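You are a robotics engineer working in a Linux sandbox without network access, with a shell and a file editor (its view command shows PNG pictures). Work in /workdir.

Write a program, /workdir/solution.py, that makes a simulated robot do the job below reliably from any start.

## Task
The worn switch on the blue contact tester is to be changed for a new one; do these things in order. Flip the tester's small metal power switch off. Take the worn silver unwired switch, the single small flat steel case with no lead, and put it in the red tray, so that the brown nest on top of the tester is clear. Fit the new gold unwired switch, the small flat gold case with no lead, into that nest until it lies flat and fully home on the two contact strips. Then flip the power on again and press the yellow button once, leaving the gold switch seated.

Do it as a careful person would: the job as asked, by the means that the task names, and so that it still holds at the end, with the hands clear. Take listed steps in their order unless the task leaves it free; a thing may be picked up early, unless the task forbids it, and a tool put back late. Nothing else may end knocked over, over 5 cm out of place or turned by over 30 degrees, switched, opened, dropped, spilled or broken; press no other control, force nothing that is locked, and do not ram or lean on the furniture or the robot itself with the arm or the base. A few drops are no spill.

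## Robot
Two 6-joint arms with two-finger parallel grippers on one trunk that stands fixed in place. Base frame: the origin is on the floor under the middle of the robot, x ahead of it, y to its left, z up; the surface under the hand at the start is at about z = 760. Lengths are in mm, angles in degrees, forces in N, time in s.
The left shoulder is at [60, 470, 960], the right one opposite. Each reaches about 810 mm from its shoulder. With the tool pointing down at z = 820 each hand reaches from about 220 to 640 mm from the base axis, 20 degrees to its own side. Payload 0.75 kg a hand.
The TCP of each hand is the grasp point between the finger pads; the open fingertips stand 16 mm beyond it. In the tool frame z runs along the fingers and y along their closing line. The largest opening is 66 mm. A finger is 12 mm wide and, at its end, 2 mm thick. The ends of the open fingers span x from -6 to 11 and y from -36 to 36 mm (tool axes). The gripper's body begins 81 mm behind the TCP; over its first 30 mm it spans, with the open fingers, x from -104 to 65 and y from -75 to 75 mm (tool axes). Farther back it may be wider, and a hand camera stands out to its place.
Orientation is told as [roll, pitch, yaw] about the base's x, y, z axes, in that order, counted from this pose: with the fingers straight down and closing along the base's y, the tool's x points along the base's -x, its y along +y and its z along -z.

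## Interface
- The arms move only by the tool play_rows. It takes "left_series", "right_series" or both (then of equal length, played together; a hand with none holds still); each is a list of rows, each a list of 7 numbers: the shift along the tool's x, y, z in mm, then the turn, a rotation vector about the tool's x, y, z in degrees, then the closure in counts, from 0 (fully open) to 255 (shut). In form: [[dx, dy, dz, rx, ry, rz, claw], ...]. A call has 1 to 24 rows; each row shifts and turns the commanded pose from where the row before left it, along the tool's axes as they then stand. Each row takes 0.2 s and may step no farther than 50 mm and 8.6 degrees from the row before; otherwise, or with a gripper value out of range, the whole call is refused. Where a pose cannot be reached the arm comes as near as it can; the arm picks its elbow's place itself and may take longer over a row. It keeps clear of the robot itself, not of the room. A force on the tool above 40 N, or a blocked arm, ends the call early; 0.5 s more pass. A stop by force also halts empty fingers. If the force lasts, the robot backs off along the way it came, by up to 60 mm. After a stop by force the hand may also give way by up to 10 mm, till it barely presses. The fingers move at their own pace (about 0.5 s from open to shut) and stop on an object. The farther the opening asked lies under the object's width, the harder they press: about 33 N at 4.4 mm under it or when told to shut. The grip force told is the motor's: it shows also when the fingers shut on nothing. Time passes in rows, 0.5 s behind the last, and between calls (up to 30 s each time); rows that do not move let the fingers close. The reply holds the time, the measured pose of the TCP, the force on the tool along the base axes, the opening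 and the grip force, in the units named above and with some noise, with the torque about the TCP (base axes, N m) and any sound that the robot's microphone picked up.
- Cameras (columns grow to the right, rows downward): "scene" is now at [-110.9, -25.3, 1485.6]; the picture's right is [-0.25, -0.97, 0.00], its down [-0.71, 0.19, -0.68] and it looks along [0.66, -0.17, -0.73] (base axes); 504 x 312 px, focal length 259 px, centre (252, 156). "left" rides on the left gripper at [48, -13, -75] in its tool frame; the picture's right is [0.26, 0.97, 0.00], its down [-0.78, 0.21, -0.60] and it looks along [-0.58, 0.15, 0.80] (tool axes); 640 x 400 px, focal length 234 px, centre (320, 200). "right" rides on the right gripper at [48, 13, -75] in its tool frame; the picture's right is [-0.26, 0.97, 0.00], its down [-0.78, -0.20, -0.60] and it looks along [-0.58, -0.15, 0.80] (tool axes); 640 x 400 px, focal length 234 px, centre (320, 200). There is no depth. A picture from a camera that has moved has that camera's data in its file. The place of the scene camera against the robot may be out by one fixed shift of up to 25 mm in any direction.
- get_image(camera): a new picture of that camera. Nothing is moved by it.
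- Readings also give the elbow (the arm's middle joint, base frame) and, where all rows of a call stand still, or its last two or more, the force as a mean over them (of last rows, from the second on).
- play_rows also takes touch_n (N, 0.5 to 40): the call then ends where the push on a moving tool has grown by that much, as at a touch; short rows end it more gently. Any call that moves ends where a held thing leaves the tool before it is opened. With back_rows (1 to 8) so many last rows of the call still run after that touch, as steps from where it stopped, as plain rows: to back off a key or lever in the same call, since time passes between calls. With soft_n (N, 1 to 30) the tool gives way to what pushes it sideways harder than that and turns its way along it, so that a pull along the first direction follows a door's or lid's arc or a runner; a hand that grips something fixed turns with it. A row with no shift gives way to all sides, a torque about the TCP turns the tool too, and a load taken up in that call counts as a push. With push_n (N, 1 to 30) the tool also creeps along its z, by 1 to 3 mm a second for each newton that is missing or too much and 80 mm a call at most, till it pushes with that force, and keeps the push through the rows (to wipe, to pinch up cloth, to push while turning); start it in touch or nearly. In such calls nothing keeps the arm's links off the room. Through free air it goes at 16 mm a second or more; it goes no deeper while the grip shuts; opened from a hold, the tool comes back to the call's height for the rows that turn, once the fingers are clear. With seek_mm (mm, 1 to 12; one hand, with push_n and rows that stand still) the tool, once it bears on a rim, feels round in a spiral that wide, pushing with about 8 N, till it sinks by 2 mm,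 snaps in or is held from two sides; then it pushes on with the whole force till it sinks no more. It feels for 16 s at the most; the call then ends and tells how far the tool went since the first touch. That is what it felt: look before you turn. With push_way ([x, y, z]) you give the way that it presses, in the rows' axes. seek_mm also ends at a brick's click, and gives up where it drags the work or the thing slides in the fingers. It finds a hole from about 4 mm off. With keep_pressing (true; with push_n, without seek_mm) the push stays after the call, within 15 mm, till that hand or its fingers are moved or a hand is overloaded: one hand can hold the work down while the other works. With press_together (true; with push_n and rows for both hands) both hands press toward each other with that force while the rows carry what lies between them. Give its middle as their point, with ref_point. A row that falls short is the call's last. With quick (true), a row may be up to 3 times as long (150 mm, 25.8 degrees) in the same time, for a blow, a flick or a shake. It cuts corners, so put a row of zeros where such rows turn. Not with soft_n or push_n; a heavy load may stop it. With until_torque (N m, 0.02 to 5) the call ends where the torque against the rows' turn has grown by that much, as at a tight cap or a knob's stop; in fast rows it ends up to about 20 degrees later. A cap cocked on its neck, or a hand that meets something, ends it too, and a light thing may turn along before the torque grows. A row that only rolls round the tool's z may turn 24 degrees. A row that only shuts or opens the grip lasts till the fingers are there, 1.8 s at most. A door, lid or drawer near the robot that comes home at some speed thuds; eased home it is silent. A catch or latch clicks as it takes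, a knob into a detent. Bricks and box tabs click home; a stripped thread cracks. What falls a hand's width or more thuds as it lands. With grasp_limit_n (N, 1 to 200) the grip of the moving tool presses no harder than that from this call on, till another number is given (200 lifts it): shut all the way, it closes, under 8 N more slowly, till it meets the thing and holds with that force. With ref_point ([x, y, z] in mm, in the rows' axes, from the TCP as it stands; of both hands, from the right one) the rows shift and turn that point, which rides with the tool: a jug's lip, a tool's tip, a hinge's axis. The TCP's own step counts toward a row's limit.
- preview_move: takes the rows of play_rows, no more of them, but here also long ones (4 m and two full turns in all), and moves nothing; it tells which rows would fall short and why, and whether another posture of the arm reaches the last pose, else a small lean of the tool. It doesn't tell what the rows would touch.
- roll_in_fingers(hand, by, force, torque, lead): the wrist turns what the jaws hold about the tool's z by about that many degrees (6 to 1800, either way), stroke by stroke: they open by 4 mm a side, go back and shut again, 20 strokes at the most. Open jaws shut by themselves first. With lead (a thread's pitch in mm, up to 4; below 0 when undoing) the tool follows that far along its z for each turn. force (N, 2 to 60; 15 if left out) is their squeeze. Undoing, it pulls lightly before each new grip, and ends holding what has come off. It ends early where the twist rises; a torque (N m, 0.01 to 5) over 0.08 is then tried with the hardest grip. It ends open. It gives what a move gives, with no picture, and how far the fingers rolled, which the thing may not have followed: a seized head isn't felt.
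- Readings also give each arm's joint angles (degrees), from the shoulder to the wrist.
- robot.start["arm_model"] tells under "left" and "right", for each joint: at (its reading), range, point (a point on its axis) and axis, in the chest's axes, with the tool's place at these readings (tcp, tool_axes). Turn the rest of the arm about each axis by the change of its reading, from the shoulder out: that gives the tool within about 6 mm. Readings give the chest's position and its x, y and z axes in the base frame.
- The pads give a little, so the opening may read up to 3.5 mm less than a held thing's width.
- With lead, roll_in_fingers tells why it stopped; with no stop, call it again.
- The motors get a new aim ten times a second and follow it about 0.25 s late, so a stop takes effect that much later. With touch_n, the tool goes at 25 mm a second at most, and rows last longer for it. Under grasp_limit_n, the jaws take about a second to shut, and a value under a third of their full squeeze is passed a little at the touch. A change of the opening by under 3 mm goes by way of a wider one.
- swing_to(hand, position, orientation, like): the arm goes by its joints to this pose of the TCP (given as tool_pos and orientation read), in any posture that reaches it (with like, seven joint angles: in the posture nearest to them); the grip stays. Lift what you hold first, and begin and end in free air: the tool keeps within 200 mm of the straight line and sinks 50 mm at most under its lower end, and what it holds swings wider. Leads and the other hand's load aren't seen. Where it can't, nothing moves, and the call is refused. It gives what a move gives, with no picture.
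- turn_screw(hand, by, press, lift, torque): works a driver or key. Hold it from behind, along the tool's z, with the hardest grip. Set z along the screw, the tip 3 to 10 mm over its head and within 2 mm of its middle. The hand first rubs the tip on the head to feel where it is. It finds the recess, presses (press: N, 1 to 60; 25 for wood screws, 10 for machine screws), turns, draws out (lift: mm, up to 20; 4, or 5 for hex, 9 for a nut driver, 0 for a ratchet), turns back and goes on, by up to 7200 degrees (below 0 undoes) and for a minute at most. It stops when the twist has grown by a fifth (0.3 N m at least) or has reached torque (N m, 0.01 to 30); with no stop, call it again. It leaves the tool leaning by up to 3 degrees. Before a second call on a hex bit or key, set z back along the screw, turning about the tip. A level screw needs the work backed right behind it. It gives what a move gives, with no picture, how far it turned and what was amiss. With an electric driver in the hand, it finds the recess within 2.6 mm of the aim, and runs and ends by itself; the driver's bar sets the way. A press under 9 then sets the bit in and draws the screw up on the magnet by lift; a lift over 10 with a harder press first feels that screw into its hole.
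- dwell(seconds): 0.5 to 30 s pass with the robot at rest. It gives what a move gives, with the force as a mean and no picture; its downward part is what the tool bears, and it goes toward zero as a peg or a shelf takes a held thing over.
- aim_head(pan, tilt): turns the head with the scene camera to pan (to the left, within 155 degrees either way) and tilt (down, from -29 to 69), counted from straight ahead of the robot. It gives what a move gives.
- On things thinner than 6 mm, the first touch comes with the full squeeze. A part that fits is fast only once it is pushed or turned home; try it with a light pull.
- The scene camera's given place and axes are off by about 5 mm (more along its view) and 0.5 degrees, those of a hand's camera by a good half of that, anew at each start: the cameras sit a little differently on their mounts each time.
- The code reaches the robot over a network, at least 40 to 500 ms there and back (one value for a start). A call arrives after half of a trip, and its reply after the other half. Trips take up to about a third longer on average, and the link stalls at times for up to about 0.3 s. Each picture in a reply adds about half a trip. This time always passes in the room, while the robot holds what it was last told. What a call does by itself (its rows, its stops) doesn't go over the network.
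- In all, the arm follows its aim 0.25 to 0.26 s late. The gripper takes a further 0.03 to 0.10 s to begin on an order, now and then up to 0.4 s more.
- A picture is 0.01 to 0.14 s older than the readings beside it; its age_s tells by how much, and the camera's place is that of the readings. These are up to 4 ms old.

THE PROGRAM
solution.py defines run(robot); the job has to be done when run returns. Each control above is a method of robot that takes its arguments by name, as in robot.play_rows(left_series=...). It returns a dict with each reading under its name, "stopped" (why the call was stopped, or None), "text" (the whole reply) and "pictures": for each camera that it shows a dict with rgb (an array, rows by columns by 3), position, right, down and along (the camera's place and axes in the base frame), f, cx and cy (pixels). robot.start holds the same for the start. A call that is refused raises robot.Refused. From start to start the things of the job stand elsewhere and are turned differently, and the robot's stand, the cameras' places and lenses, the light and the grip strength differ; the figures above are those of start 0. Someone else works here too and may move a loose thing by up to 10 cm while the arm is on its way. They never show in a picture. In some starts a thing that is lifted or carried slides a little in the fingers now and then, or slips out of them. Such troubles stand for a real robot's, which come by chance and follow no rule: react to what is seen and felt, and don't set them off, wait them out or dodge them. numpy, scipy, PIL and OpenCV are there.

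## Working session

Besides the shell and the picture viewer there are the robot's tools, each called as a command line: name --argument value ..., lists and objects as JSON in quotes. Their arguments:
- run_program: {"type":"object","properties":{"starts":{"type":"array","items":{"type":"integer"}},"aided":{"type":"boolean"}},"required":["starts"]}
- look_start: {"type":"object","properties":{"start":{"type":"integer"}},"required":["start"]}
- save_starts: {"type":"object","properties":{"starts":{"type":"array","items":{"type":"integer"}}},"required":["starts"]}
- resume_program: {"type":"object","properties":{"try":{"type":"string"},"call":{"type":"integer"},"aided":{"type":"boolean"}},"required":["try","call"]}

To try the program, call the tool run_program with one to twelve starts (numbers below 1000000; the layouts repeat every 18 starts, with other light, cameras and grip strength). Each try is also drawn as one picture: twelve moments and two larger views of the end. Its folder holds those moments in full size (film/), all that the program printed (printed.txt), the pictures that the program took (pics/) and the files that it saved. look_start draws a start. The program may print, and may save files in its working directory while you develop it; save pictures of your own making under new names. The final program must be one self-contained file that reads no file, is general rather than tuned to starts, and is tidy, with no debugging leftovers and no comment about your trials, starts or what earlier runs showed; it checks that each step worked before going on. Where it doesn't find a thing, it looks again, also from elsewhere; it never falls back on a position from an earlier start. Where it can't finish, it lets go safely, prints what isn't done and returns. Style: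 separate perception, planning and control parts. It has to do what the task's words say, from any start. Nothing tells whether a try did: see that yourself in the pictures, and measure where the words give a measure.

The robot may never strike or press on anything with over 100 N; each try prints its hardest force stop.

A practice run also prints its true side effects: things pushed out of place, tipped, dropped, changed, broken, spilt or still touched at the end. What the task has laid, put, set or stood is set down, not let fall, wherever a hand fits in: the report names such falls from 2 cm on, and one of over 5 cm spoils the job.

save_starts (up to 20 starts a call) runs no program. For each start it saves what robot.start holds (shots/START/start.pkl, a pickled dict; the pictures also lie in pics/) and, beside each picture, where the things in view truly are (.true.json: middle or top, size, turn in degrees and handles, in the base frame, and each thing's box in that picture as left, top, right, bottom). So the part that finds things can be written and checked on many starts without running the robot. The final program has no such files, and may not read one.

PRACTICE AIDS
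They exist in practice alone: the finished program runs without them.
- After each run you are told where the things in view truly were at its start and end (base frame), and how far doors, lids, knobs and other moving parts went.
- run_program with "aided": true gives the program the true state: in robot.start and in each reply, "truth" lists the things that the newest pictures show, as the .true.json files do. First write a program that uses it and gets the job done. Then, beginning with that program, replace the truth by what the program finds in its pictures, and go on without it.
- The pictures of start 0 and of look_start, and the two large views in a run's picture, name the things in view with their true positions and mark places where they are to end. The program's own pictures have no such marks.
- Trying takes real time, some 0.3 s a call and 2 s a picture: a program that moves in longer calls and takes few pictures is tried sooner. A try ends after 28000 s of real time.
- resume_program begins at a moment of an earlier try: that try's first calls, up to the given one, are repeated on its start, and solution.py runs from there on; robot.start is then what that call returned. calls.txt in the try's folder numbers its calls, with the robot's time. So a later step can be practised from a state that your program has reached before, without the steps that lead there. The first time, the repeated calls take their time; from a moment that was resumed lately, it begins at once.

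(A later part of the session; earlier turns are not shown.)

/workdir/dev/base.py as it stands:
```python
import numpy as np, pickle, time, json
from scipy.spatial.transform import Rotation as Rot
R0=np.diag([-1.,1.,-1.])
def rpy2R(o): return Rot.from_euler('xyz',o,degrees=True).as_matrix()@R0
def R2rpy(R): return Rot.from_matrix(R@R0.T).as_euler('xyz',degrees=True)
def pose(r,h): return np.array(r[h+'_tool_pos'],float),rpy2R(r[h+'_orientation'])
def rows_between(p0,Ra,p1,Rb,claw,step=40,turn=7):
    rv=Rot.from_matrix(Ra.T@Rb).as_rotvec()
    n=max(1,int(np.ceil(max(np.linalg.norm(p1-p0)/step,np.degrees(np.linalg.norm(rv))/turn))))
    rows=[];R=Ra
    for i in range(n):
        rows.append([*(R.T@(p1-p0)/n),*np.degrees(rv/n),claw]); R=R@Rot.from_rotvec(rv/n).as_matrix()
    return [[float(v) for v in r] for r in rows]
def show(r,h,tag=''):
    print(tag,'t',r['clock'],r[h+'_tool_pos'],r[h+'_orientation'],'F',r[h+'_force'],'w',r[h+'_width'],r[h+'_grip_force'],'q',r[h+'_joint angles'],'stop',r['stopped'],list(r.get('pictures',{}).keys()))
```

View /workdir/dev/a.png

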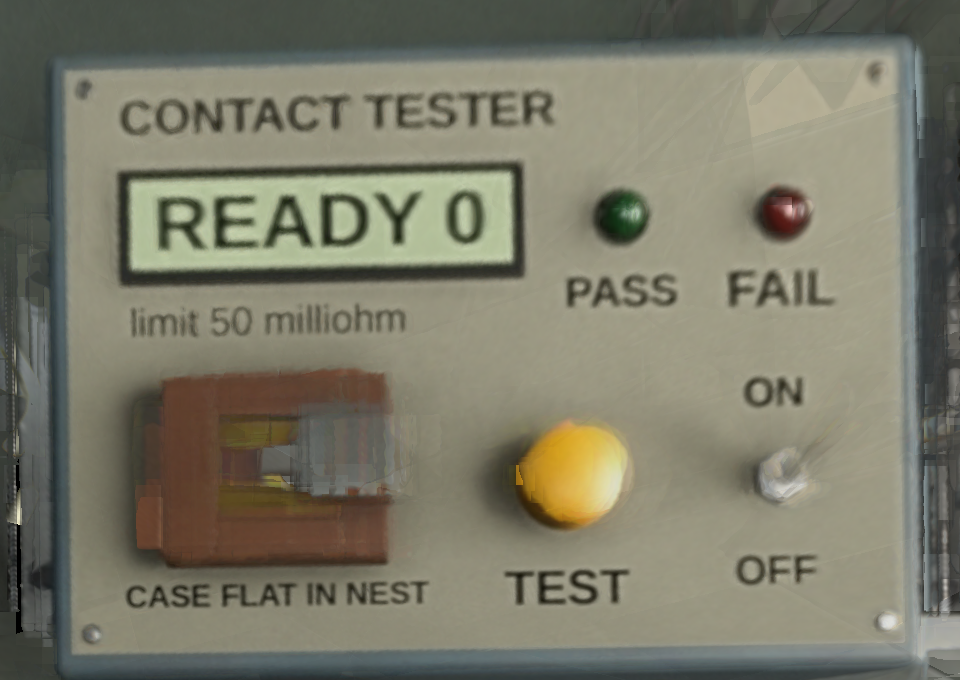

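```bash
cd /workdir; cat > dev/fitm.py <<'E'
import pickle,numpy as np,cv2,sys
sys.path.insert(0,'dev')
from scipy.spatial.transform import Rotation as Rot
from scipy.optimize import least_squares
from scipy.ndimage import gaussian_filter1d
from base import *
L=pickle.load(open('runs/005_start0/log.pkl','rb'))['log']
idx=[0,1,2,3,4,5,6,7,8,9,10,11,18,19,21]
cams=pickle.load(open('dev/cams.pkl','rb'))
O=np.array([500,82,830.])
def cam(p):
    R=np.array([p['right'],p['down'],p['along']]).T; u,s,v=np.linalg.svd(R); return np.array(p['position'],float),u@v
def rect(x0,x1,y0,y1,*zs): return np.array([[x,y,z] for z in zs for x,y in((x0,y0),(x1,y0),(x1,y1),(x0,y1))],float)
def disc(x,y,r,*zs):
    a=np.arange(24)*np.pi/12; return np.array([[x+r*np.cos(t),y+r*np.sin(t),z] for z in zs for t in a])
P0=dict(zp=-8,px0=-45,px1=99,py0=-154,py1=50,dx0=46,dx1=73,dy0=-61,dy1=38,dz=1,nx=23.5,ny=28,nz=1.5,br=12,bz=1,f=234,cx=319.5,cy=199.5,nyo=0,nxo=0,bzl=-8,nzl=-8)
def model(p):
    return [(rect(p['px0'],p['px1'],p['py0'],p['py1'],p['zp']),np.array([1,0,-1.])),
      (rect(p['dx0'],p['dx1'],p['dy0'],p['dy1'],p['zp']+p['dz']),np.array([-1,-1,-1.])/3),
      (rect(-p['nx']+p['nxo'],p['nx']+p['nxo'],-p['ny']+p['nyo'],p['ny']+p['nyo'],p['zp'],p['nz']),np.array([1,-1,0.])),
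      (disc(-3,-72,p['br'],p['bzl'],p['bz']),np.array([1,0,-1.]))]
def proj(c,R,X,p):
    d=(X-c)@R; return d[...,:2]/d[...,2:]*p['f']+[p['cx'],p['cy']]
def measure(im,c,R,p,w):
    lg=np.log(im.astype(np.float32)+8); out=[]
    for k,(V,feat) in enumerate(model(p)):
        if ((V+O-c)@R)[:,2].min()<10: continue
        uv=proj(c,R,V+O,p); hull=cv2.convexHull(uv.astype(np.float32),returnPoints=False)[:,0]; mid=uv.mean(0)
        for a,b in zip(hull,np.roll(hull,-1)):
            ln=np.linalg.norm(uv[a]-uv[b]); n=max(1,int(min(ln,400)/5)); t=(np.arange(n)+.5)/n
            X=V[a]+t[:,None]*(V[b]-V[a]); q=proj(c,R,X+O,p)
            nn=np.array([uv[b,1]-uv[a,1],uv[a,0]-uv[b,0]])/ln
            if nn@(uv[a]-mid)<0: nn=-nn
            s=np.arange(-w-4,w+4.01,.5); pts=(q[:,None]+s[None,:,None]*nn).astype(np.float32)
            prof=cv2.remap(lg,pts[...,0],pts[...,1],cv2.INTER_LINEAR); lin=cv2.remap(im.astype(np.float32),pts[...,0],pts[...,1],cv2.INTER_LINEAR)
            g=-gaussian_filter1d(prof@feat,2,axis=1,order=1)[:,8:-8]
            for j in range(n):
                if not(5<q[j,0]<635 and 5<q[j,1]<395): continue
                m=g[j].argmax()
                if g[j,m]<0.02 or m==0 or m==g.shape[1]-1: continue
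                m+=8; cin,cout=lin[j,m-4],lin[j,m+4]
                if k in(1,2,3) and cout.mean()<60: continue
                if k==0 and (cin.mean()<80 or cout.mean()<45): continue
                d=gaussian_filter1d(lin[j]@(cout-cin),1.2,order=1); mm=m-3+d[m-3:m+4].argmax()
                off=0.5*(d[mm-1]-d[mm+1])/(d[mm-1]-2*d[mm]+d[mm+1]) if abs(mm-m)<3 else 0
                out.append((k,a,b,t[j],*nn,*(q[j]+nn*(s[mm]+off*.5))))
    return np.array(out)
def resid(E,c,R,p,M):
    r=np.zeros(len(E))
    for k,(V,_) in enumerate(M):
        e=E[:,0]==k; a=E[e,1].astype(int); b=E[e,2].astype(int)
        X=V[a]+E[e,3:4]*(V[b]-V[a]); r[e]=((proj(c,R,X+O,p)-E[e,6:8])*E[e,4:6]).sum(1)
    return r
if __name__=='__main__':
  p=dict(P0)
  A=Rot.from_euler('z',-1.2,degrees=True).as_matrix()
  for i in idx:
    c,R=cams[i]; cams[i]=(A@(c-[493,81.5,822])*.98+[500,82,822],A@R)
  for w,free in [(10,[]),(5,[]),(4,'px0 px1 py0 py1 dx0 dx1 dy0 dy1 nx ny nz br bz'.split())]+[(3,'px0 px1 py0 py1 dx0 dx1 dy0 dy1 dz nx ny nz br bz bzl'.split())]*2+[(2.5,'px0 px1 py0 py1 dx0 dx1 dy0 dy1 dz nx ny nz br bz bzl f cx cy'.split())]*int(sys.argv[1]):
    Es={i:measure(L[i]['pic']['rgb'],*cams[i],p,w) for i in idx}
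    def un(x):
        q=dict(p)
        for k,n in enumerate(free): q[n]=p[n]+x[6*len(idx)+k]
        return q,{i:(cams[i][0]+x[6*k:6*k+3],Rot.from_rotvec(x[6*k+3:6*k+6]/100).as_matrix()@cams[i][1]) for k,i in enumerate(idx)}
    def res(x):
        q,C=un(x); M=model(q); return np.concatenate([x*.01]+[resid(Es[i],*C[i],q,M) for i in idx])
    s=least_squares(res,np.zeros(6*len(idx)+len(free)),loss='cauchy',f_scale=w/8,max_nfev=25)
    p,cams=un(s.x); print(w,np.median(abs(s.fun)).round(3),{k:round(float(v),2) for k,v in p.items()})
  for i in idx:
    c0,R0_=cam(L[i]['pic']); r=resid(Es[i],*cams[i],p,model(p))
    print(i,len(r),np.median(abs(r)).round(2),(cams[i][0]-c0).round(1),Rot.from_matrix(cams[i][1]@R0_.T).as_rotvec(degrees=True).round(2),L[i]['r'][L[i]['h']+'_joint angles'])
  pickle.dump((p,cams),open('dev/cams2.pkl','wb'))
  ims=[]
  for i in [2,3,6,8]:
    im=cv2.resize(L[i]['pic']['rgb'],None,fx=2,fy=2,interpolation=cv2.INTER_CUBIC); r=resid(Es[i],*cams[i],p,model(p))
    for e,rr in zip(Es[i],r): cv2.circle(im,(int(e[6]*2+1),int(e[7]*2+1)),2,(0,255,0) if abs(rr)<.6 else (255,0,255),-1)
    ims.append(im[::-1,::-1][350:,350:1100])
  cv2.imwrite('dev/a.png',np.vstack([np.hstack(ims[:2]),np.hstack(ims[2:])])[...,::-1])
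E
python3 dev/fitm.py 1
```

```text
10 0.381 {'zp': -8.0, 'px0': -45.0, 'px1': 99.0, 'py0': -154.0, 'py1': 50.0, 'dx0': 46.0, 'dx1': 73.0, 'dy0': -61.0, 'dy1': 38.0, 'dz': 1.0, 'nx': 23.5, 'ny': 28.0, 'nz': 1.5, 'br': 12.0, 'bz': 1.0, 'f': 234.0, 'cx': 319.5, 'cy': 199.5, 'nyo': 0.0, 'nxo': 0.0, 'bzl': -8.0, 'nzl': -8.0}
5 0.283 {'zp': -8.0, 'px0': -45.0, 'px1': 99.0, 'py0': -154.0, 'py1': 50.0, 'dx0': 46.0, 'dx1': 73.0, 'dy0': -61.0, 'dy1': 38.0, 'dz': 1.0, 'nx': 23.5, 'ny': 28.0, 'nz': 1.5, 'br': 12.0, 'bz': 1.0, 'f': 234.0, 'cx': 319.5, 'cy': 199.5, 'nyo': 0.0, 'nxo': 0.0, 'bzl': -8.0, 'nzl': -8.0}
4 0.115 {'zp': -8.0, 'px0': -43.07, 'px1': 101.14, 'py0': -153.76, 'py1': 49.04, 'dx0': 46.73, 'dx1': 75.32, 'dy0': -62.83, 'dy1': 36.34, 'dz': 1.0, 'nx': 22.26, 'ny': 28.55, 'nz': -1.56, 'br': 11.48, 'bz': 0.12, 'f': 234.0, 'cx': 319.5, 'cy': 199.5, 'nyo': 0.0, 'nxo': 0.0, 'bzl': -8.0, 'nzl': -8.0}
3 0.104 {'zp': -8.0, 'px0': -43.46, 'px1': 102.64, 'py0': -154.77, 'py1': 50.57, 'dx0': 47.69, 'dx1': 76.72, 'dy0': -62.82, 'dy1': 37.67, 'dz': 0.71, 'nx': 22.39, 'ny': 27.82, 'nz': -0.09, 'br': 11.71, 'bz': 0.38, 'f': 234.0, 'cx': 319.5, 'cy': 199.5, 'nyo': 0.0, 'nxo': 0.0, 'bzl': -7.62, 'nzl': -8.0}
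3 0.103 {'zp': -8.0, 'px0': -43.71, 'px1': 103.8, 'py0': -155.46, 'py1': 51.79, 'dx0': 48.37, 'dx1': 77.71, 'dy0': -62.75, 'dy1': 38.73, 'dz': 0.62, 'nx': 22.41, 'ny': 27.38, 'nz': 0.86, 'br': 11.81, 'bz': 0.58, 'f': 234.0, 'cx': 319.5, 'cy': 199.5, 'nyo': 0.0, 'nxo': 0.0, 'bzl': -7.48, 'nzl': -8.0}
2.5 0.1 {'zp': -8.0, 'px0': -43.68, 'px1': 103.72, 'py0': -155.48, 'py1': 51.79, 'dx0': 48.34, 'dx1': 77.64, 'dy0': -62.74, 'dy1': 38.75, 'dz': 0.63, 'nx': 22.39, 'ny': 27.37, 'nz': 0.9, 'br': 11.83, 'bz': 0.56, 'f': 234.77, 'cx': 319.2, 'cy': 200.74, 'nyo': 0.0, 'nxo': 0.0, 'bzl': -7.43, 'nzl': -8.0}
0 184 0.12 [ 6.1  7.  -6.4] [ 2.05  0.87 -0.83] [42.2, 50.8, 0.0, 14.9, 0.0, 104.6, 42.3]
1 186 0.13 [ 5.9  7.3 -4.8] [ 1.9   0.52 -0.88] [42.5, 51.4, 0.0, 16.6, 0.0, 97.6, 42.4]
2 219 0.1 [14.   0.5 14.2] [-0.41 -1.87 -1.2 ] [45.9, 44.6, 0.0, 43.2, -0.3, 89.4, 45.9]
3 189 0.1 [ 9.4  4.  -2.5] [ 1.92  0.53 -1.46] [38.7, 38.8, 0.0, 56.5, 0.8, 71.8, 38.7]
4 259 0.09 [10.6 -1.7  0.1] [ 2.5   0.79 -1.4 ] [44.9, 38.6, 0.0, 59.8, 0.8, 63.4, 0.5]
5 222 0.21 [ 7.  -7.8  0.9] [ 3.26  0.73 -1.39] [45.8, 38.5, 0.0, 57.0, 0.4, 64.6, -43.7]
6 231 0.13 [ 6.5 -4.9  0.2] [ 1.73  1.05 -2.05] [37.2, 40.1, 0.0, 58.0, 16.2, 73.8, -55.6]
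7 173 0.08 [ 6.4 -4.6 -0.2] [ 1.51  1.13 -2.19] [35.4, 40.2, 0.0, 64.8, 17.2, 70.8, -58.8]
8 140 0.09 [11.2  3.2  0.7] [ 2.58  0.74 -1.04] [45.7, 36.1, 0.0, 68.4, -14.2, 67.0, 49.7]
9 179 0.06 [ 5.9  6.9 -4.1] [ 2.24  0.39 -1.51] [41.2, 36.6, 0.0, 67.8, -0.2, 66.2, 85.9]
10 241 0.23 [10.1  0.1  0.8] [ 2.29  0.36 -1.35] [50.0, 42.4, 0.0, 61.1, -2.8, 47.0, 7.1]
11 149 0.07 [ 9.5  4.5 -2.8] [ 2.01  0.14 -1.64] [46.3, 42.1, 0.0, 63.7, -0.1, 55.5, 46.0]
18 196 0.12 [ 4.5 -8.6  2.8] [0.54 3.69 1.63] [47.4, 52.0, 0.0, 15.6, -0.9, 103.1, 46.8]
19 198 0.08 [ 4.5 -8.  -0.5] [ 1.2   3.46 -0.55] [46.3, 38.4, 0.0, 63.1, -3.1, 56.7, 2.6]
21 258 0.09 [ 4.5 -6.2  1.6] [ 1.2   3.29 -0.71] [43.3, 38.2, 0.0, 67.8, 1.2, 55.4, 42.2]
```

View /workdir/dev/a.png

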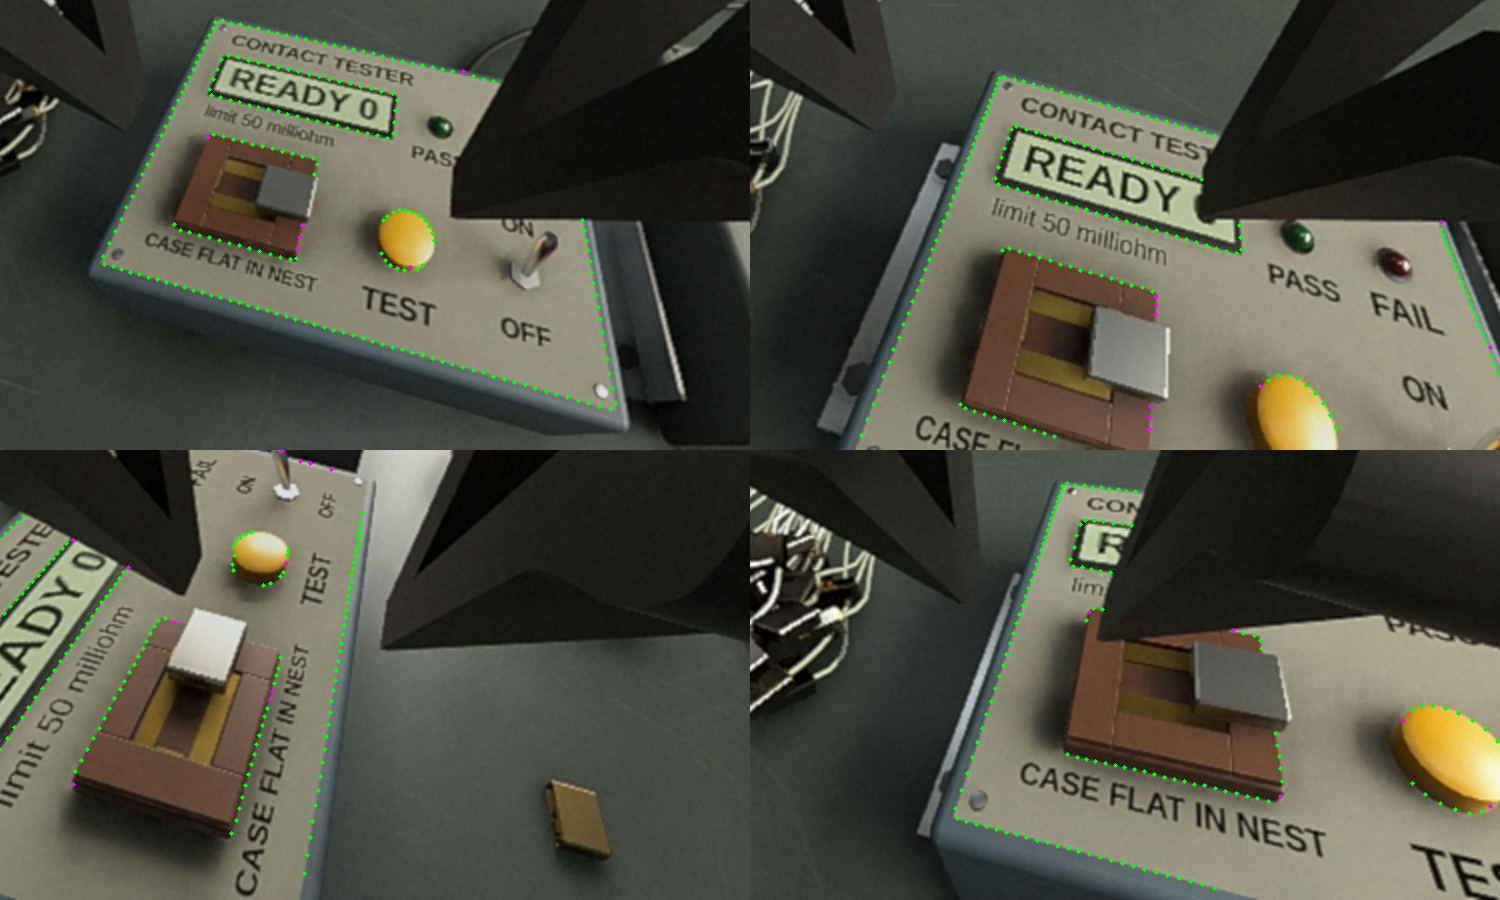

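```bash
cd /workdir; sed -i "s/^P0=.*/P0=dict(zp=-8,px0=-44,px1=104,py0=-156,py1=52,dx0=48.5,dx1=78,dy0=-63,dy1=39,dz=0.6,nx=22.4,ny=27.2,nz=1.5,br=12,bz=1,f=234,cx=319.5,cy=199.5,nyo=0,nxo=0,bzl=-7.4,nzl=-8)/; s/\*\.98+/*1.0+/; s/max_nfev=25/max_nfev=60,x_scale='jac'/" dev/fitm.py; python3 dev/fitm.py 2 | head -8; python3 - <<'E'
import pickle,numpy as np,sys
sys.path.insert(0,'dev')
from base import *
L=pickle.load(open('runs/005_start0/log.pkl','rb'))['log']
for i,l in enumerate(L):
    h=l['h']; p,R=pose(l['r'],h); pc=l['pic']
    Rc=np.array([pc['right'],pc['down'],pc['along']]).T
    print(i,(R.T@(pc['position']-p)).round(1),(R.T@Rc).T.round(3).ravel(),pc['age_s'],'err',(p-l['cmd'][0]).round(1),Rot.from_matrix(R@l['cmd'][1].T).as_rotvec(degrees=True).round(1))
E
```

```text
10 0.159 {'zp': -8.0, 'px0': -44.0, 'px1': 104.0, 'py0': -156.0, 'py1': 52.0, 'dx0': 48.5, 'dx1': 78.0, 'dy0': -63.0, 'dy1': 39.0, 'dz': 0.6, 'nx': 22.4, 'ny': 27.2, 'nz': 1.5, 'br': 12.0, 'bz': 1.0, 'f': 234.0, 'cx': 319.5, 'cy': 199.5, 'nyo': 0.0, 'nxo': 0.0, 'bzl': -7.4, 'nzl': -8.0}
5 0.132 {'zp': -8.0, 'px0': -44.0, 'px1': 104.0, 'py0': -156.0, 'py1': 52.0, 'dx0': 48.5, 'dx1': 78.0, 'dy0': -63.0, 'dy1': 39.0, 'dz': 0.6, 'nx': 22.4, 'ny': 27.2, 'nz': 1.5, 'br': 12.0, 'bz': 1.0, 'f': 234.0, 'cx': 319.5, 'cy': 199.5, 'nyo': 0.0, 'nxo': 0.0, 'bzl': -7.4, 'nzl': -8.0}
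4 0.115 {'zp': -8.0, 'px0': -43.72, 'px1': 103.78, 'py0': -155.52, 'py1': 51.74, 'dx0': 48.38, 'dx1': 77.72, 'dy0': -62.78, 'dy1': 38.69, 'dz': 0.6, 'nx': 22.42, 'ny': 27.34, 'nz': 0.84, 'br': 11.81, 'bz': 0.58, 'f': 234.0, 'cx': 319.5, 'cy': 199.5, 'nyo': 0.0, 'nxo': 0.0, 'bzl': -7.4, 'nzl': -8.0}
3 0.103 {'zp': -8.0, 'px0': -43.7, 'px1': 103.77, 'py0': -155.45, 'py1': 51.75, 'dx0': 48.36, 'dx1': 77.69, 'dy0': -62.77, 'dy1': 38.7, 'dz': 0.61, 'nx': 22.41, 'ny': 27.36, 'nz': 0.84, 'br': 11.81, 'bz': 0.58, 'f': 234.0, 'cx': 319.5, 'cy': 199.5, 'nyo': 0.0, 'nxo': 0.0, 'bzl': -7.45, 'nzl': -8.0}
3 0.104 {'zp': -8.0, 'px0': -43.72, 'px1': 103.78, 'py0': -155.47, 'py1': 51.77, 'dx0': 48.37, 'dx1': 77.71, 'dy0': -62.77, 'dy1': 38.71, 'dz': 0.61, 'nx': 22.42, 'ny': 27.37, 'nz': 0.84, 'br': 11.81, 'bz': 0.58, 'f': 234.0, 'cx': 319.5, 'cy': 199.5, 'nyo': 0.0, 'nxo': 0.0, 'bzl': -7.47, 'nzl': -8.0}
2.5 0.102 {'zp': -8.0, 'px0': -43.68, 'px1': 103.7, 'py0': -155.48, 'py1': 51.78, 'dx0': 48.34, 'dx1': 77.63, 'dy0': -62.74, 'dy1': 38.75, 'dz': 0.63, 'nx': 22.38, 'ny': 27.36, 'nz': 0.9, 'br': 11.83, 'bz': 0.57, 'f': 234.79, 'cx': 319.2, 'cy': 200.86, 'nyo': 0.0, 'nxo': 0.0, 'bzl': -7.41, 'nzl': -8.0}
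2.5 0.101 {'zp': -8.0, 'px0': -43.68, 'px1': 103.73, 'py0': -155.48, 'py1': 51.8, 'dx0': 48.34, 'dx1': 77.65, 'dy0': -62.73, 'dy1': 38.76, 'dz': 0.63, 'nx': 22.39, 'ny': 27.37, 'nz': 0.91, 'br': 11.81, 'bz': 0.59, 'f': 234.81, 'cx': 319.17, 'cy': 200.82, 'nyo': 0.0, 'nxo': 0.0, 'bzl': -7.46, 'nzl': -8.0}
0 184 0.12 [ 6.1  6.9 -6.3] [ 2.07  0.86 -0.84] [42.2, 50.8, 0.0, 14.9, 0.0, 104.6, 42.3]
0 [ 48.4 -13.  -72.9] [ 0.256  0.967 -0.001 -0.776  0.205 -0.597 -0.577  0.154  0.802] 0.045 err [-2.2  0.3  0.1] [-0.1  0.4  0.1]
1 [ 48.3 -13.3 -75.4] [ 0.256  0.967  0.004 -0.773  0.207 -0.6   -0.58   0.15   0.8  ] 0.032 err [-17.5  23.5   9.1] [ 3.2  4.7 -0.1]
2 [ 48.7 -12.9 -78.5] [ 0.256  0.966  0.013 -0.769  0.212 -0.603 -0.586  0.145  0.797] 0.052 err [-18.   24.4  -6.4] [ 4.6  5.5 -0. ]
3 [ 48.5 -12.6 -73.8] [ 0.256  0.967  0.002 -0.775  0.206 -0.598 -0.578  0.152  0.802] 0.026 err [-21.   24.6  -6.3] [4.1 5.8 0.1]
4 [ 48.3 -13.7 -73.9] [ 0.247  0.969  0.    -0.776  0.198 -0.599 -0.58   0.148  0.801] 0.042 err [-21.6  27.3  -5.5] [4.  5.4 0.6]
5 [ 48.6 -12.7 -74. ] [ 0.252  0.968 -0.001 -0.777  0.202 -0.596 -0.577  0.151  0.803] 0.054 err [-22.6  27.3  10.9] [3.  4.3 0.5]
6 [ 49.2 -12.9 -73.5] [ 0.257  0.967  0.004 -0.774  0.208 -0.598 -0.578  0.15   0.802] 0.051 err [-22.4  24.   18.7] [2.5 2.9 0.2]
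7 [ 48.3 -12.8 -73.6] [ 0.255  0.967 -0.    -0.776  0.204 -0.597 -0.577  0.152  0.802] 0.048 err [-27.3  26.6  -2.9] [3.9 5.6 0. ]
8 [ 48.8 -13.1 -73.8] [ 0.257  0.966 -0.002 -0.775  0.205 -0.598 -0.577  0.155  0.802] 0.032 err [-25.9  28.9  15.4] [ 2.8  4.3 -0. ]
9 [ 48.8 -12.6 -73.5] [ 0.258  0.966  0.001 -0.775  0.207 -0.596 -0.576  0.153  0.803] 0.044 err [-25.5  26.8   8.6] [ 3.7  4.3 -0.3]
10 [ 48.2 -13.2 -73.6] [ 0.256  0.967 -0.    -0.774  0.205 -0.599 -0.579  0.153  0.801] 0.051 err [-24.9  30.1   8.4] [3.1 4.2 0.5]
11 [ 48.5 -12.4 -74. ] [ 0.256  0.967 -0.    -0.775  0.206 -0.597 -0.577  0.153  0.802] 0.05 err [-26.5  27.8  -8.3] [ 4.3  4.5 -0.3]
12 [ 49.6 -12.  -74.2] [ 0.257  0.966 -0.009 -0.778  0.202 -0.594 -0.572  0.16   0.804] 0.036 err [-16.8  22.4   9.5] [4.1 4.2 0. ]
13 [ 48.3 -13.2 -73.2] [ 0.256  0.967  0.001 -0.775  0.206 -0.598 -0.578  0.153  0.802] 0.053 err [-24.7  26.8  29.5] [2.8 3.4 0. ]
14 [ 49.3 -12.5 -72.2] [ 0.257  0.966  0.004 -0.772  0.208 -0.6   -0.581  0.151  0.8  ] 0.053 err [-30.6  32.4  13.9] [4.5 4.7 0.1]
15 [ 48.6 -13.1 -73.8] [ 0.256  0.967 -0.001 -0.775  0.205 -0.598 -0.578  0.154  0.802] 0.037 err [-29.7  30.9  28.1] [2.8 3.8 0.2]
16 [ 48.6 -12.6 -73.9] [ 0.255  0.967  0.001 -0.775  0.205 -0.597 -0.578  0.152  0.802] 0.047 err [-31.8  33.5  20.4] [3.6 3.8 0. ]
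17 [ 47.3 -13.2 -73.9] [ 0.259  0.966 -0.001 -0.775  0.207 -0.598 -0.577  0.156  0.802] 0.049 err [-31.1  31.9  24.9] [ 2.9  3.6 -0.6]
18 [ 46.9  12.5 -76.3] [-0.257  0.967 -0.004 -0.774 -0.208 -0.598 -0.579 -0.151  0.801] 0.044 err [-13.2 -25.3   4.5] [-0.3  0.6  0.3]
19 [ 47.8  11.7 -74.8] [-0.255  0.967  0.    -0.775 -0.204 -0.598 -0.578 -0.152  0.802] 0.049 err [-17.6 -23.8 -16.5] [-2.   2.1 -0.2]
20 [ 48.8  11.5 -75.1] [-0.255  0.967  0.001 -0.776 -0.204 -0.597 -0.577 -0.153  0.802] 0.045 err [-16.8 -22.7  -2.4] [-0.5  1.2 -0.1]
21 [ 47.1  12.4 -75.2] [-0.258  0.966 -0.001 -0.776 -0.208 -0.596 -0.576 -0.153  0.803] 0.039 err [-17.4 -23.7  -3.5] [-0.9  1.1  0.7]
22 [ 48.1  11.1 -75.2] [-0.255  0.967  0.001 -0.776 -0.204 -0.597 -0.577 -0.153  0.802] 0.055 err [-12.6 -21.5  -1.1] [-0.7  0.9  0.3]
23 [ 47.2  12.2 -74. ] [-0.256  0.967 -0.001 -0.775 -0.206 -0.598 -0.579 -0.152  0.801] 0.025 err [-13.9 -22.9  12.7] [0.3 0.2 0.1]
```

```bash
cd /workdir; cat dev/base.py > solution.py; cat >> solution.py <<'E'
def lean(az,th,yaw):
    a=np.radians(az); ax=np.array([np.sin(a),-np.cos(a),0])
    return Rot.from_rotvec(ax*np.radians(th)).as_matrix()@rpy2R([0,0,yaw])
def run(robot):
    S={'r':robot.start}
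    log=[]
    T={t['name']:t for t in robot.start['truth']}
    N=np.array(T['tester nest']['top'])
    def go(h,p,R,claw=0,step=40):
        p=np.array(p,float)
        rows=rows_between(*pose(S['r'],h),p,R,claw,step)
        for i in range(0,len(rows),24):
            S['r']=robot.play_rows(**{h+'_series':rows[i:i+24]})
        q,Q=pose(S['r'],h)
        print(len(log),h,'err',(q-p).round(1),Rot.from_matrix(Q@R.T).as_rotvec(degrees=True).round(1),S['r'][h+'_force'],S['r'][h+'_joint angles'],S['r']['stopped'],[k for k in S['r'] if 'short' in k or 'reach' in k])
    def pic(h,tag=''):
        q=robot.get_image(camera=h); log.append(dict(h=h,r=S['r'],pic=q['pictures'][h],tag=tag))
    def wait(t): S['r']=robot.dwell(seconds=t)
    go('right',[270,-350,1060],rpy2R([0,0,0]))
    h='left'
    for d,az,th,yaw,claw in [((-10,0,170),-40,20,0,0),((-40,-20,100),-40,15,0,0),((0,-20,160),-40,25,0,0),((0,0,60),0,20,0,0),((0,0,100),0,20,0,0),((0,0,70),-90,20,-90,0)]:
        go(h,N+d,lean(az,th,yaw),claw); pic(h,'t'); wait(0.5); pic(h,'t'); wait(3); pic(h,'t')
    R=lean(0,20,0)
    for d in [(0,0,60),(0,0,60),(0,0,60),(0,0,60),(0,0,55),(0,0,55),(0,0,50),(0,0,50),(0,0,53),(0,0,53),(0,0,53),(3,0,53),(3,0,53),(3,0,53),(3,3,53),(3,3,53),(3,3,53),(0,0,53),(0,0,53),(0,0,53)]:
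        go(h,N+d,R); pic(h,'t')
    go(h,[400,200,1100],lean(0,70,0))
    for c in (0,64,128,192,255):
        S['r']=robot.play_rows(left_series=[[0,0,0,0,0,0,c]]); pic(h,'f')
    go(h,[270,350,1060],rpy2R([0,0,0]))
    h='right'
    go(h,[400,-200,1100],lean(0,70,0))
    for c in (0,64,128,192,255):
        S['r']=robot.play_rows(right_series=[[0,0,0,0,0,0,c]]); pic(h,'f')
    go(h,[400,-200,1000],lean(0,0,0))
    go(h,[750,-200,1000],lean(0,0,0)); print(S['r']['text'])
    print(robot.preview_move(right_series=[[-200,0,0,0,0,0,0]])['text'])
    pickle.dump(dict(log=log,start=robot.start),open('log.pkl','wb'))
E
```

```text
(no output)
```

run_program --starts '[0]' --aided true

```text
start 0: the program ran to its end; ended at 111 s after 103 calls; force stops 0; side effects: none; picture: runs/006_start0/film.png
truly, at the start (base frame, mm): tester power switch middle [501.0, -43.0, 839.0], turned to 18.0 degrees (shut -18.0, open 18.0); unwired switch middle [500.0, 65.0, 836.0], turned -90.0 degrees; red parts tray top [320.0, -170.0, 763.0], turned -90.0 degrees; unwired switch middle [340.0, 50.0, 764.0], turned -90.0 degrees; tester nest top [500.0, 82.0, 830.0], turned -90.0 degrees; test button middle [497.0, 10.0, 827.0], slid to -0.0 (shut 0.0, open 4.0); parts tray middle [320.0, -170.0, 780.0], turned -90.0 degrees; wired switch middle [314.0, 399.0, 843.0], turned -47.0 degrees; heat dial middle [514.0, -281.0, 845.0], turned to 0.0 degrees (shut 0.0, open 180.0); switch bunch middle [473.0, 380.0, 789.0], turned -90.0 degrees; switch bunch middle [536.0, 332.0, 805.0], turned -90.0 degrees; white sleeve bunch middle [475.0, 408.0, 822.0], turned -87.0 degrees; wired switch middle [327.0, 450.0, 805.0], turned -159.0 degrees; steel case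 middle [267.0, 431.0, 764.0], turned -110.0 degrees; wired switch middle [346.0, 494.0, 858.0], turned -72.0 degrees; switch bunch middle [463.0, 459.0, 821.0], turned -90.0 degrees
truly, at the end (base frame, mm): tester power switch middle [501.0, -43.0, 839.0], turned to 18.0 degrees (shut -18.0, open 18.0); unwired switch middle [500.0, 65.0, 836.0], turned -90.0 degrees; red parts tray top [320.0, -170.0, 763.0], turned -90.0 degrees; unwired switch middle [340.0, 50.0, 764.0], turned -90.0 degrees; tester nest top [500.0, 82.0, 830.0], turned -90.0 degrees; test button middle [497.0, 10.0, 827.0], slid to -0.0 (shut 0.0, open 4.0); heat dial middle [514.0, -281.0, 845.0], turned to 0.0 degrees (shut 0.0, open 180.0); cooling fan switch middle [510.0, -336.0, 852.0], turned to -18.0 degrees (shut -18.0, open 18.0); wired switch middle [314.0, 399.0, 843.0], turned -47.0 degrees; wired switch middle [346.0, 494.0, 858.0], turned -72.0 degrees; wired switch middle [327.0, 450.0, 805.0], turned -159.0 degrees; wired switch middle [401.0, 516.0, 858.0], turned -91.0 degrees; white sleeve bunch middle [475.0, 408.0, 822.0], turned -87.0 degrees; switch bunch middle [463.0, 459.0, 821.0], turned -90.0 degrees; steel case middle [267.0, 431.0, 764.0], turned -110.0 degrees; parts tray middle [320.0, -170.0, 780.0], turned -90.0 degrees
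truly, parts that move: tester power switch turns from -18 (shut) to 18 (open) degrees: 18 at the start, 18 to 18 on the way, 18 at the end; test button slides from 0 (shut) to 4 (open) mm: -0 at the start, -0 to -0 on the way, -0 at the end; heat dial turns from 0 (shut) to 180 (open) degrees: 0 at the start, 0 to 0 on the way, 0 at the end; cooling fan switch turns from -18 (shut) to 18 (open) degrees: -18 at the start, -18 to -18 on the way, -18 at the end
.6] None []
31 left err [ 0.5 -1.   0.1] [-0.2 -0.1  0. ] [-17.1, 17.0, -1.4] [46.0, 42.9, 0.0, 60.3, -15.8, 63.4, 51.5] None []
32 left err [ 1.2 -0.9 -4.2] [ 0.   0.2 -0.1] [6.3, -7.3, 1.4] [45.7, 42.9, 0.0, 61.0, -15.8, 62.9, 51.2] None []
33 left err [ 0.8  0.4 -4.9] [ 0.3  0.4 -0.3] [11.7, -11.5, -0.2] [45.6, 43.0, 0.0, 61.1, -15.7, 63.0, 50.8] None []
34 left err [-0.4  2.1 -6.5] [0.5 0.7 0.2] [16.1, -16.0, -1.2] [45.6, 42.9, 0.0, 61.3, -15.8, 63.3, 51.3] None []
35 left err [-0.9  1.2 -5.9] [0.5 0.5 0.2] [15.0, -15.0, -3.5] [46.2, 42.8, 0.0, 61.4, -16.0, 63.2, 52.0] None []
36 left err [0.2 0.  0.7] [ 0.1 -0.2 -0.1] [19.1, -17.8, -1.1] [46.3, 42.2, 0.0, 61.5, -16.3, 63.1, 52.0] None []
37 left err [0.1 0.  1.1] [ 0.1 -0.3 -0.1] [15.0, -16.3, -3.0] [46.3, 42.1, 0.0, 61.5, -16.4, 63.1, 52.0] None []
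38 left err [-1.8  1.   6.6] [-0.9 -0.5  0.1] [8.0, -12.8, 2.6] [60.8, -7.2, 0.0, 115.0, -77.8, 57.0, 99.9] None []
43 left err [-0.8  0.5  1.1] [-1.  -0.6 -0.1] [-1.6, 0.2, -5.7] [29.3, -23.0, 0.0, 112.7, 0.6, 89.3, 29.2] None []
43 right err [-0.8 -2.8  4.9] [0.4 0.1 0. ] [-0.7, 0.0, 6.1] [60.4, -7.2, 0.0, 115.0, -77.1, 56.8, 98.9] None []
48 right err [-1.9 -1.3 -0.7] [-0.3 -0.2 -0.1] [-12.6, -8.9, -5.0] [38.6, 14.8, 0.0, 82.0, -0.3, 83.2, 38.8] None []
48 right err [-204.3    1.6   -0.4] [-0.  -0.1 -0.3] [-11.9, -5.9, -2.1] [29.2, 53.0, 0.0, 16.3, 0.0, 110.6, 29.4] None ['right hand out of reach, approached as far as the arm can']
clock: 110.9
left_tool_pos: [269.2, 350.8, 1062.9]
left_orientation: [-1.1, -0.6, 0.1]
left_force: [1.3, -0.8, -1.2]
left_torque: [-0.05, -0.15, 0.03]
left_width: 66.0
left_grip_force: 0.1
left_joint angles: [29.1, -23.1, 0.0, 112.5, 0.7, 89.6, 29.1]
left_elbow: [5.4, 501.0, 1259.0]
right_tool_pos: [545.7, -198.4, 999.6]
right_orientation: [0.0, -0.1, -0.3]
right_force: [-11.9, -5.9, -2.1]
right_torque: [0.07, -0.28, -0.07]
right_width: 66.0
right_grip_force: 0.1
right_joint angles: [29.2, 53.0, 0.0, 16.3, 0.0, 110.6, 29.4]
right_elbow: [300.1, -336.0, 1093.1]
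right hand out of reach, approached as far as the arm can: row 4 (row 4: the arm is stretched; short by 10.0 mm and 0.0 degrees)
right joints allow a turn about the tool's z of: [140.0, -200.0]
chest position: [-0.0, -0.0, 959.9]
chest axes: [[1.0, 0.0, 0.0], [0.0, 1.0, 0.0], [0.0, 0.0, 1.0]]
head pan, tilt: [-14.8, 46.8]
right hand would fall short: row 1 (row 1: the arm is stretched; short by 200.0 mm and 0.0 degrees; no clear posture reaches the last pose from here)
```

```bash
cd /workdir; head -33 runs/006_start0/printed.txt | cut -c1-130; cat > dev/t1.py <<'E'
import sys; sys.path.insert(0,'dev')
from fitm import *
p,_=pickle.load(open('dev/cams2.pkl','rb')); p.update(f=234,cx=319.5,cy=199.5)
L=pickle.load(open('runs/006_start0/log.pkl','rb'))['log']
M=model(p)
for i,l in enumerate(L):
    if l['tag']!='t': continue
    c0,R0_=cam(l['pic']); best=None
    for dc,dr in [([9,3,-2],[2.1,.6,-1.3]),([14,0,14],[-.4,-1.9,-1.2]),([7,-5,0],[1.7,1,-2])]:
        c=c0+dc; R=Rot.from_rotvec(dr,degrees=True).as_matrix()@R0_
        for w in (12,8,4,2.5):
            E=measure(l['pic']['rgb'],c,R,p,w)
            un=lambda x:(c+x[:3],Rot.from_rotvec(x[3:]/100).as_matrix()@R)
            s=least_squares(lambda x:np.r_[x*.01,resid(E,*un(x),p,M)],np.zeros(6),loss='cauchy',f_scale=w/8); c,R=un(s.x)
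        n=(abs(s.fun[6:])<.4).sum()
        if best is None or n>best[0]: best=(n,c,R)
    n,c,R=best
    print(i,n,c0,(c-c0).round(1),Rot.from_matrix(R@R0_.T).as_rotvec(degrees=True).round(2))
E
python3 dev/t1.py
```

```text
0 right err [ 2.   2.3 -2.5] [ 0.1  0.4 -0. ] [9.7, 7.0, 5.2] [29.7, -21.4, 0.0, 112.1, 0.3, 89.6, 29.7] None []
0 left err [-4.   2.5  1.4] [0.1 0.6 0.2] [-16.8, 14.0, -6.5] [42.3, 31.7, 0.0, 57.3, -0.6, 71.7, 42.6] None []
3 left err [ 3.5 -1.3  5.9] [-0.3 -0.8 -0.2] [3.6, -3.4, 6.4] [46.0, 35.7, 0.0, 62.1, -1.9, 66.5, 46.2] None []
6 left err [ -1.7   0.7 -23.1] [1.6 2.2 0.3] [-3.3, 3.1, -6.1] [43.3, 35.7, 0.0, 57.6, -1.3, 64.5, 43.9] None []
9 left err [ 4.5 -3.4 22. ] [-1.7 -1.8 -0.2] [-0.9, 2.0, 2.3] [46.1, 40.3, 0.0, 59.9, -15.9, 64.1, 51.2] None []
12 left err [-0.9  2.2 -9.5] [ 0.6  0.3 -0.1] [-12.9, 14.2, -4.7] [46.2, 40.4, 0.0, 57.5, -15.5, 69.3, 49.9] None []
15 left err [-2.1 -1.2  4.4] [-0.3 -0.2  0.2] [-21.1, 14.3, -2.3] [36.2, 42.2, 0.0, 57.4, 17.3, 68.7, -58.4] None []
18 left err [ 0.   1.2 -0.5] [-0.2  0.3 -0.2] [-16.8, 18.1, -0.9] [46.0, 41.7, 0.0, 61.1, -15.5, 63.9, 51.1] None []
19 left err [0.6 0.3 0. ] [0.3 0.3 0. ] [-16.3, 19.4, -1.4] [46.1, 42.2, 0.0, 60.1, -15.8, 64.8, 51.2] None []
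20 left err [ 1.4 -1.6 -0.1] [ 0.  -0.3  0.2] [6.4, -6.9, 4.4] [46.3, 42.3, 0.0, 60.1, -16.2, 64.3, 51.8] None []
21 left err [-0.5 -0.3 -4.9] [ 0.4 -0.1  0.1] [10.4, -10.1, 3.7] [46.4, 42.3, 0.0, 61.0, -16.3, 63.8, 52.0] None []
22 left err [-1.4 -0.9 -1. ] [ 0.1  0.2 -0.1] [8.2, -9.3, 1.8] [46.4, 42.3, 0.0, 61.1, -15.9, 63.7, 51.8] None []
23 left err [-0.1  0.5 -2.2] [ 0.2  0.2 -0.1] [8.5, -10.5, 1.8] [46.2, 42.3, 0.0, 61.4, -15.9, 63.3, 51.4] None []
24 left err [0.1 0.2 0.8] [-0.1  0.  -0.3] [11.7, -12.4, 3.2] [46.2, 42.3, 0.0, 61.8, -15.9, 62.6, 51.5] None []
25 left err [0.1 0.4 0.6] [-0.2 -0.  -0.1] [4.7, -4.9, 0.5] [46.1, 42.3, 0.0, 61.9, -15.9, 62.5, 51.8] None []
26 left err [-1.   1.9 -1.9] [0.3 0.3 0.4] [-11.0, 11.8, -3.3] [46.2, 42.3, 0.0, 61.8, -16.1, 63.2, 52.2] None []
27 left err [0.3 0.5 0.4] [0.1 0.  0.1] [-11.3, 11.4, -3.0] [46.2, 42.3, 0.0, 61.4, -16.1, 63.3, 51.9] None []
28 left err [ 0.7 -0.5  2.2] [-0.1 -0.2  0.1] [-12.8, 13.9, -3.3] [46.2, 42.3, 0.0, 61.1, -16.1, 63.3, 51.9] None []
29 left err [-2.1 -0.8  2.6] [-0.1 -0.2 -0. ] [-14.0, 13.3, -2.1] [46.2, 42.3, 0.0, 61.0, -16.1, 63.3, 51.8] None []
30 left err [ 0.3 -0.8  4.1] [-0.3 -0.5 -0. ] [-16.1, 16.1, -1.2] [46.1, 42.3, 0.0, 60.6, -16.1, 63.3, 51.6] None []
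31 left err [ 0.5 -1.   0.1] [-0.2 -0.1  0. ] [-17.1, 17.0, -1.4] [46.0, 42.9, 0.0, 60.3, -15.8, 63.4, 51.5] None []
32 left err [ 1.2 -0.9 -4.2] [ 0.   0.2 -0.1] [6.3, -7.3, 1.4] [45.7, 42.9, 0.0, 61.0, -15.8, 62.9, 51.2] None []
33 left err [ 0.8  0.4 -4.9] [ 0.3  0.4 -0.3] [11.7, -11.5, -0.2] [45.6, 43.0, 0.0, 61.1, -15.7, 63.0, 50.8] None []
34 left err [-0.4  2.1 -6.5] [0.5 0.7 0.2] [16.1, -16.0, -1.2] [45.6, 42.9, 0.0, 61.3, -15.8, 63.3, 51.3] None []
35 left err [-0.9  1.2 -5.9] [0.5 0.5 0.2] [15.0, -15.0, -3.5] [46.2, 42.8, 0.0, 61.4, -16.0, 63.2, 52.0] None []
36 left err [0.2 0.  0.7] [ 0.1 -0.2 -0.1] [19.1, -17.8, -1.1] [46.3, 42.2, 0.0, 61.5, -16.3, 63.1, 52.0] None []
37 left err [0.1 0.  1.1] [ 0.1 -0.3 -0.1] [15.0, -16.3, -3.0] [46.3, 42.1, 0.0, 61.5, -16.4, 63.1, 52.0] None []
38 left err [-1.8  1.   6.6] [-0.9 -0.5  0.1] [8.0, -12.8, 2.6] [60.8, -7.2, 0.0, 115.0, -77.8, 57.0, 99.9] None []
43 left err [-0.8  0.5  1.1] [-1.  -0.6 -0.1] [-1.6, 0.2, -5.7] [29.3, -23.0, 0.0, 112.7, 0.6, 89.3, 29.2] None []
43 right err [-0.8 -2.8  4.9] [0.4 0.1 0. ] [-0.7, 0.0, 6.1] [60.4, -7.2, 0.0, 115.0, -77.1, 56.8, 98.9] None []
48 right err [-1.9 -1.3 -0.7] [-0.3 -0.2 -0.1] [-12.6, -8.9, -5.0] [38.6, 14.8, 0.0, 82.0, -0.3, 83.2, 38.8] None []
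48 right err [-204.3    1.6   -0.4] [-0.  -0.1 -0.3] [-11.9, -5.9, -2.1] [29.2, 53.0, 0.0, 16.3, 0.0, 110.6, 29.4] None ['right ha
clock: 110.9
0 174 [ 420.6   86.  1061.6] [11.   4.1 -3. ] [ 2.07  0.7  -1.37]
1 170 [ 420.9   85.8 1061.9] [11.1  4.6 -3.2] [ 1.98  0.71 -1.36]
2 170 [ 421.4   85.5 1061.9] [11.1  4.4 -3. ] [ 2.02  0.68 -1.32]
3 223 [400.2  60.1 997.6] [11.1  4.5 -2.7] [ 2.09  0.65 -1.44]
4 224 [399.6  60.3 995.5] [11.2  4.4 -2.5] [ 2.09  0.69 -1.41]
5 228 [399.6  60.6 994.7] [11.1  4.  -2.7] [ 2.16  0.69 -1.41]
6 184 [ 430.5   66.3 1025.4] [11.   3.6 -3.1] [ 2.2   0.65 -1.36]
7 186 [ 430.9   66.1 1026.3] [10.8  4.1 -3.2] [ 2.13  0.63 -1.4 ]
8 181 [ 431.2   66.1 1028.3] [10.6  3.8 -3.4] [ 2.18  0.6  -1.38]
9 194 [431.9  68.  962.1] [10.8  4.8 -1.1] [ 2.24  0.54 -1.04]
10 193 [431.8  68.  961.6] [10.8  4.6 -0.8] [ 2.28  0.62 -1.03]
11 198 [431.3  68.1 960.3] [11.   4.4 -0.5] [ 2.31  0.64 -1.03]
12 189 [427.8  71.  974. ] [11.2  4.4 -0.6] [ 2.3   0.71 -1.  ]
13 188 [427.8  70.7 974.5] [11.1  4.2 -0.6] [ 2.33  0.69 -0.95]
14 189 [428.2  70.4 975.1] [10.7  4.4 -0.7] [ 2.25  0.66 -0.98]
15 199 [484.6 152.2 956.9] [ 6.4 -6.  -0.4] [ 2.21  1.05 -2.06]
16 191 [484.8 152.2 957. ] [ 6.4 -6.1 -0.4] [ 2.24  1.01 -2.08]
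17 192 [485.4 152.1 957.2] [ 6.2 -6.  -0.5] [ 2.2   1.01 -2.07]
18 198 [429.4  70.3 942.7] [10.8  4.9 -0.8] [ 2.23  0.68 -1.09]
19 196 [430.1  69.2 942.9] [10.8  4.8 -0.5] [ 2.21  0.7  -1.06]
20 200 [430.   67.  941.9] [10.9  4.9 -0.6] [ 2.24  0.67 -1.08]
21 195 [428.4  68.5 937.6] [11.   4.8 -0.7] [ 2.21  0.69 -1.07]
22 200 [427.7  68.4 936.2] [11.   4.5 -0.8] [ 2.26  0.71 -1.07]
23 201 [428.9  69.8 935.7] [10.9  4.7 -0.5] [ 2.23  0.7  -1.05]
24 194 [429.   69.7 933.6] [11.   4.7 -0.7] [ 2.22  0.69 -1.1 ]
25 195 [429.   69.5 933.4] [11.   4.9 -0.7] [ 2.24  0.7  -1.08]
26 194 [428.4  70.3 933.9] [10.9  4.6 -0.5] [ 2.26  0.73 -1.08]
27 198 [429.4  69.2 936.5] [10.9  4.7 -0.5] [ 2.24  0.69 -1.06]
28 202 [429.5  68.6 937.8] [11.1  4.7 -0.8] [ 2.24  0.68 -1.08]
29 198 [429.7  68.5 938.1] [11.   4.6 -0.7] [ 2.26  0.69 -1.09]
30 195 [432.1  68.7 939.5] [11.   4.8 -0.7] [ 2.23  0.68 -1.08]
31 199 [432.5  68.4 935.8] [11.1  4.7 -0.5] [ 2.21  0.69 -1.09]
32 191 [433.5  71.9 931.7] [11.   4.7 -0.5] [ 2.26  0.71 -1.11]
33 190 [432.9  72.8 931.2] [11.   3.9 -0.5] [ 2.47  0.79 -1.02]
34 188 [432.4  73.4 930.1] [10.9  3.6 -0.5] [ 2.58  0.84 -0.99]
35 194 [428.8  69.4 930.5] [10.7  4.7 -0.7] [ 2.24  0.73 -1.08]
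36 191 [428.7  68.9 936.5] [11.   4.7 -0.6] [ 2.27  0.7  -1.09]
37 196 [428.5  69.  936.7] [11.1  4.8 -0.7] [ 2.23  0.69 -1.07]
```

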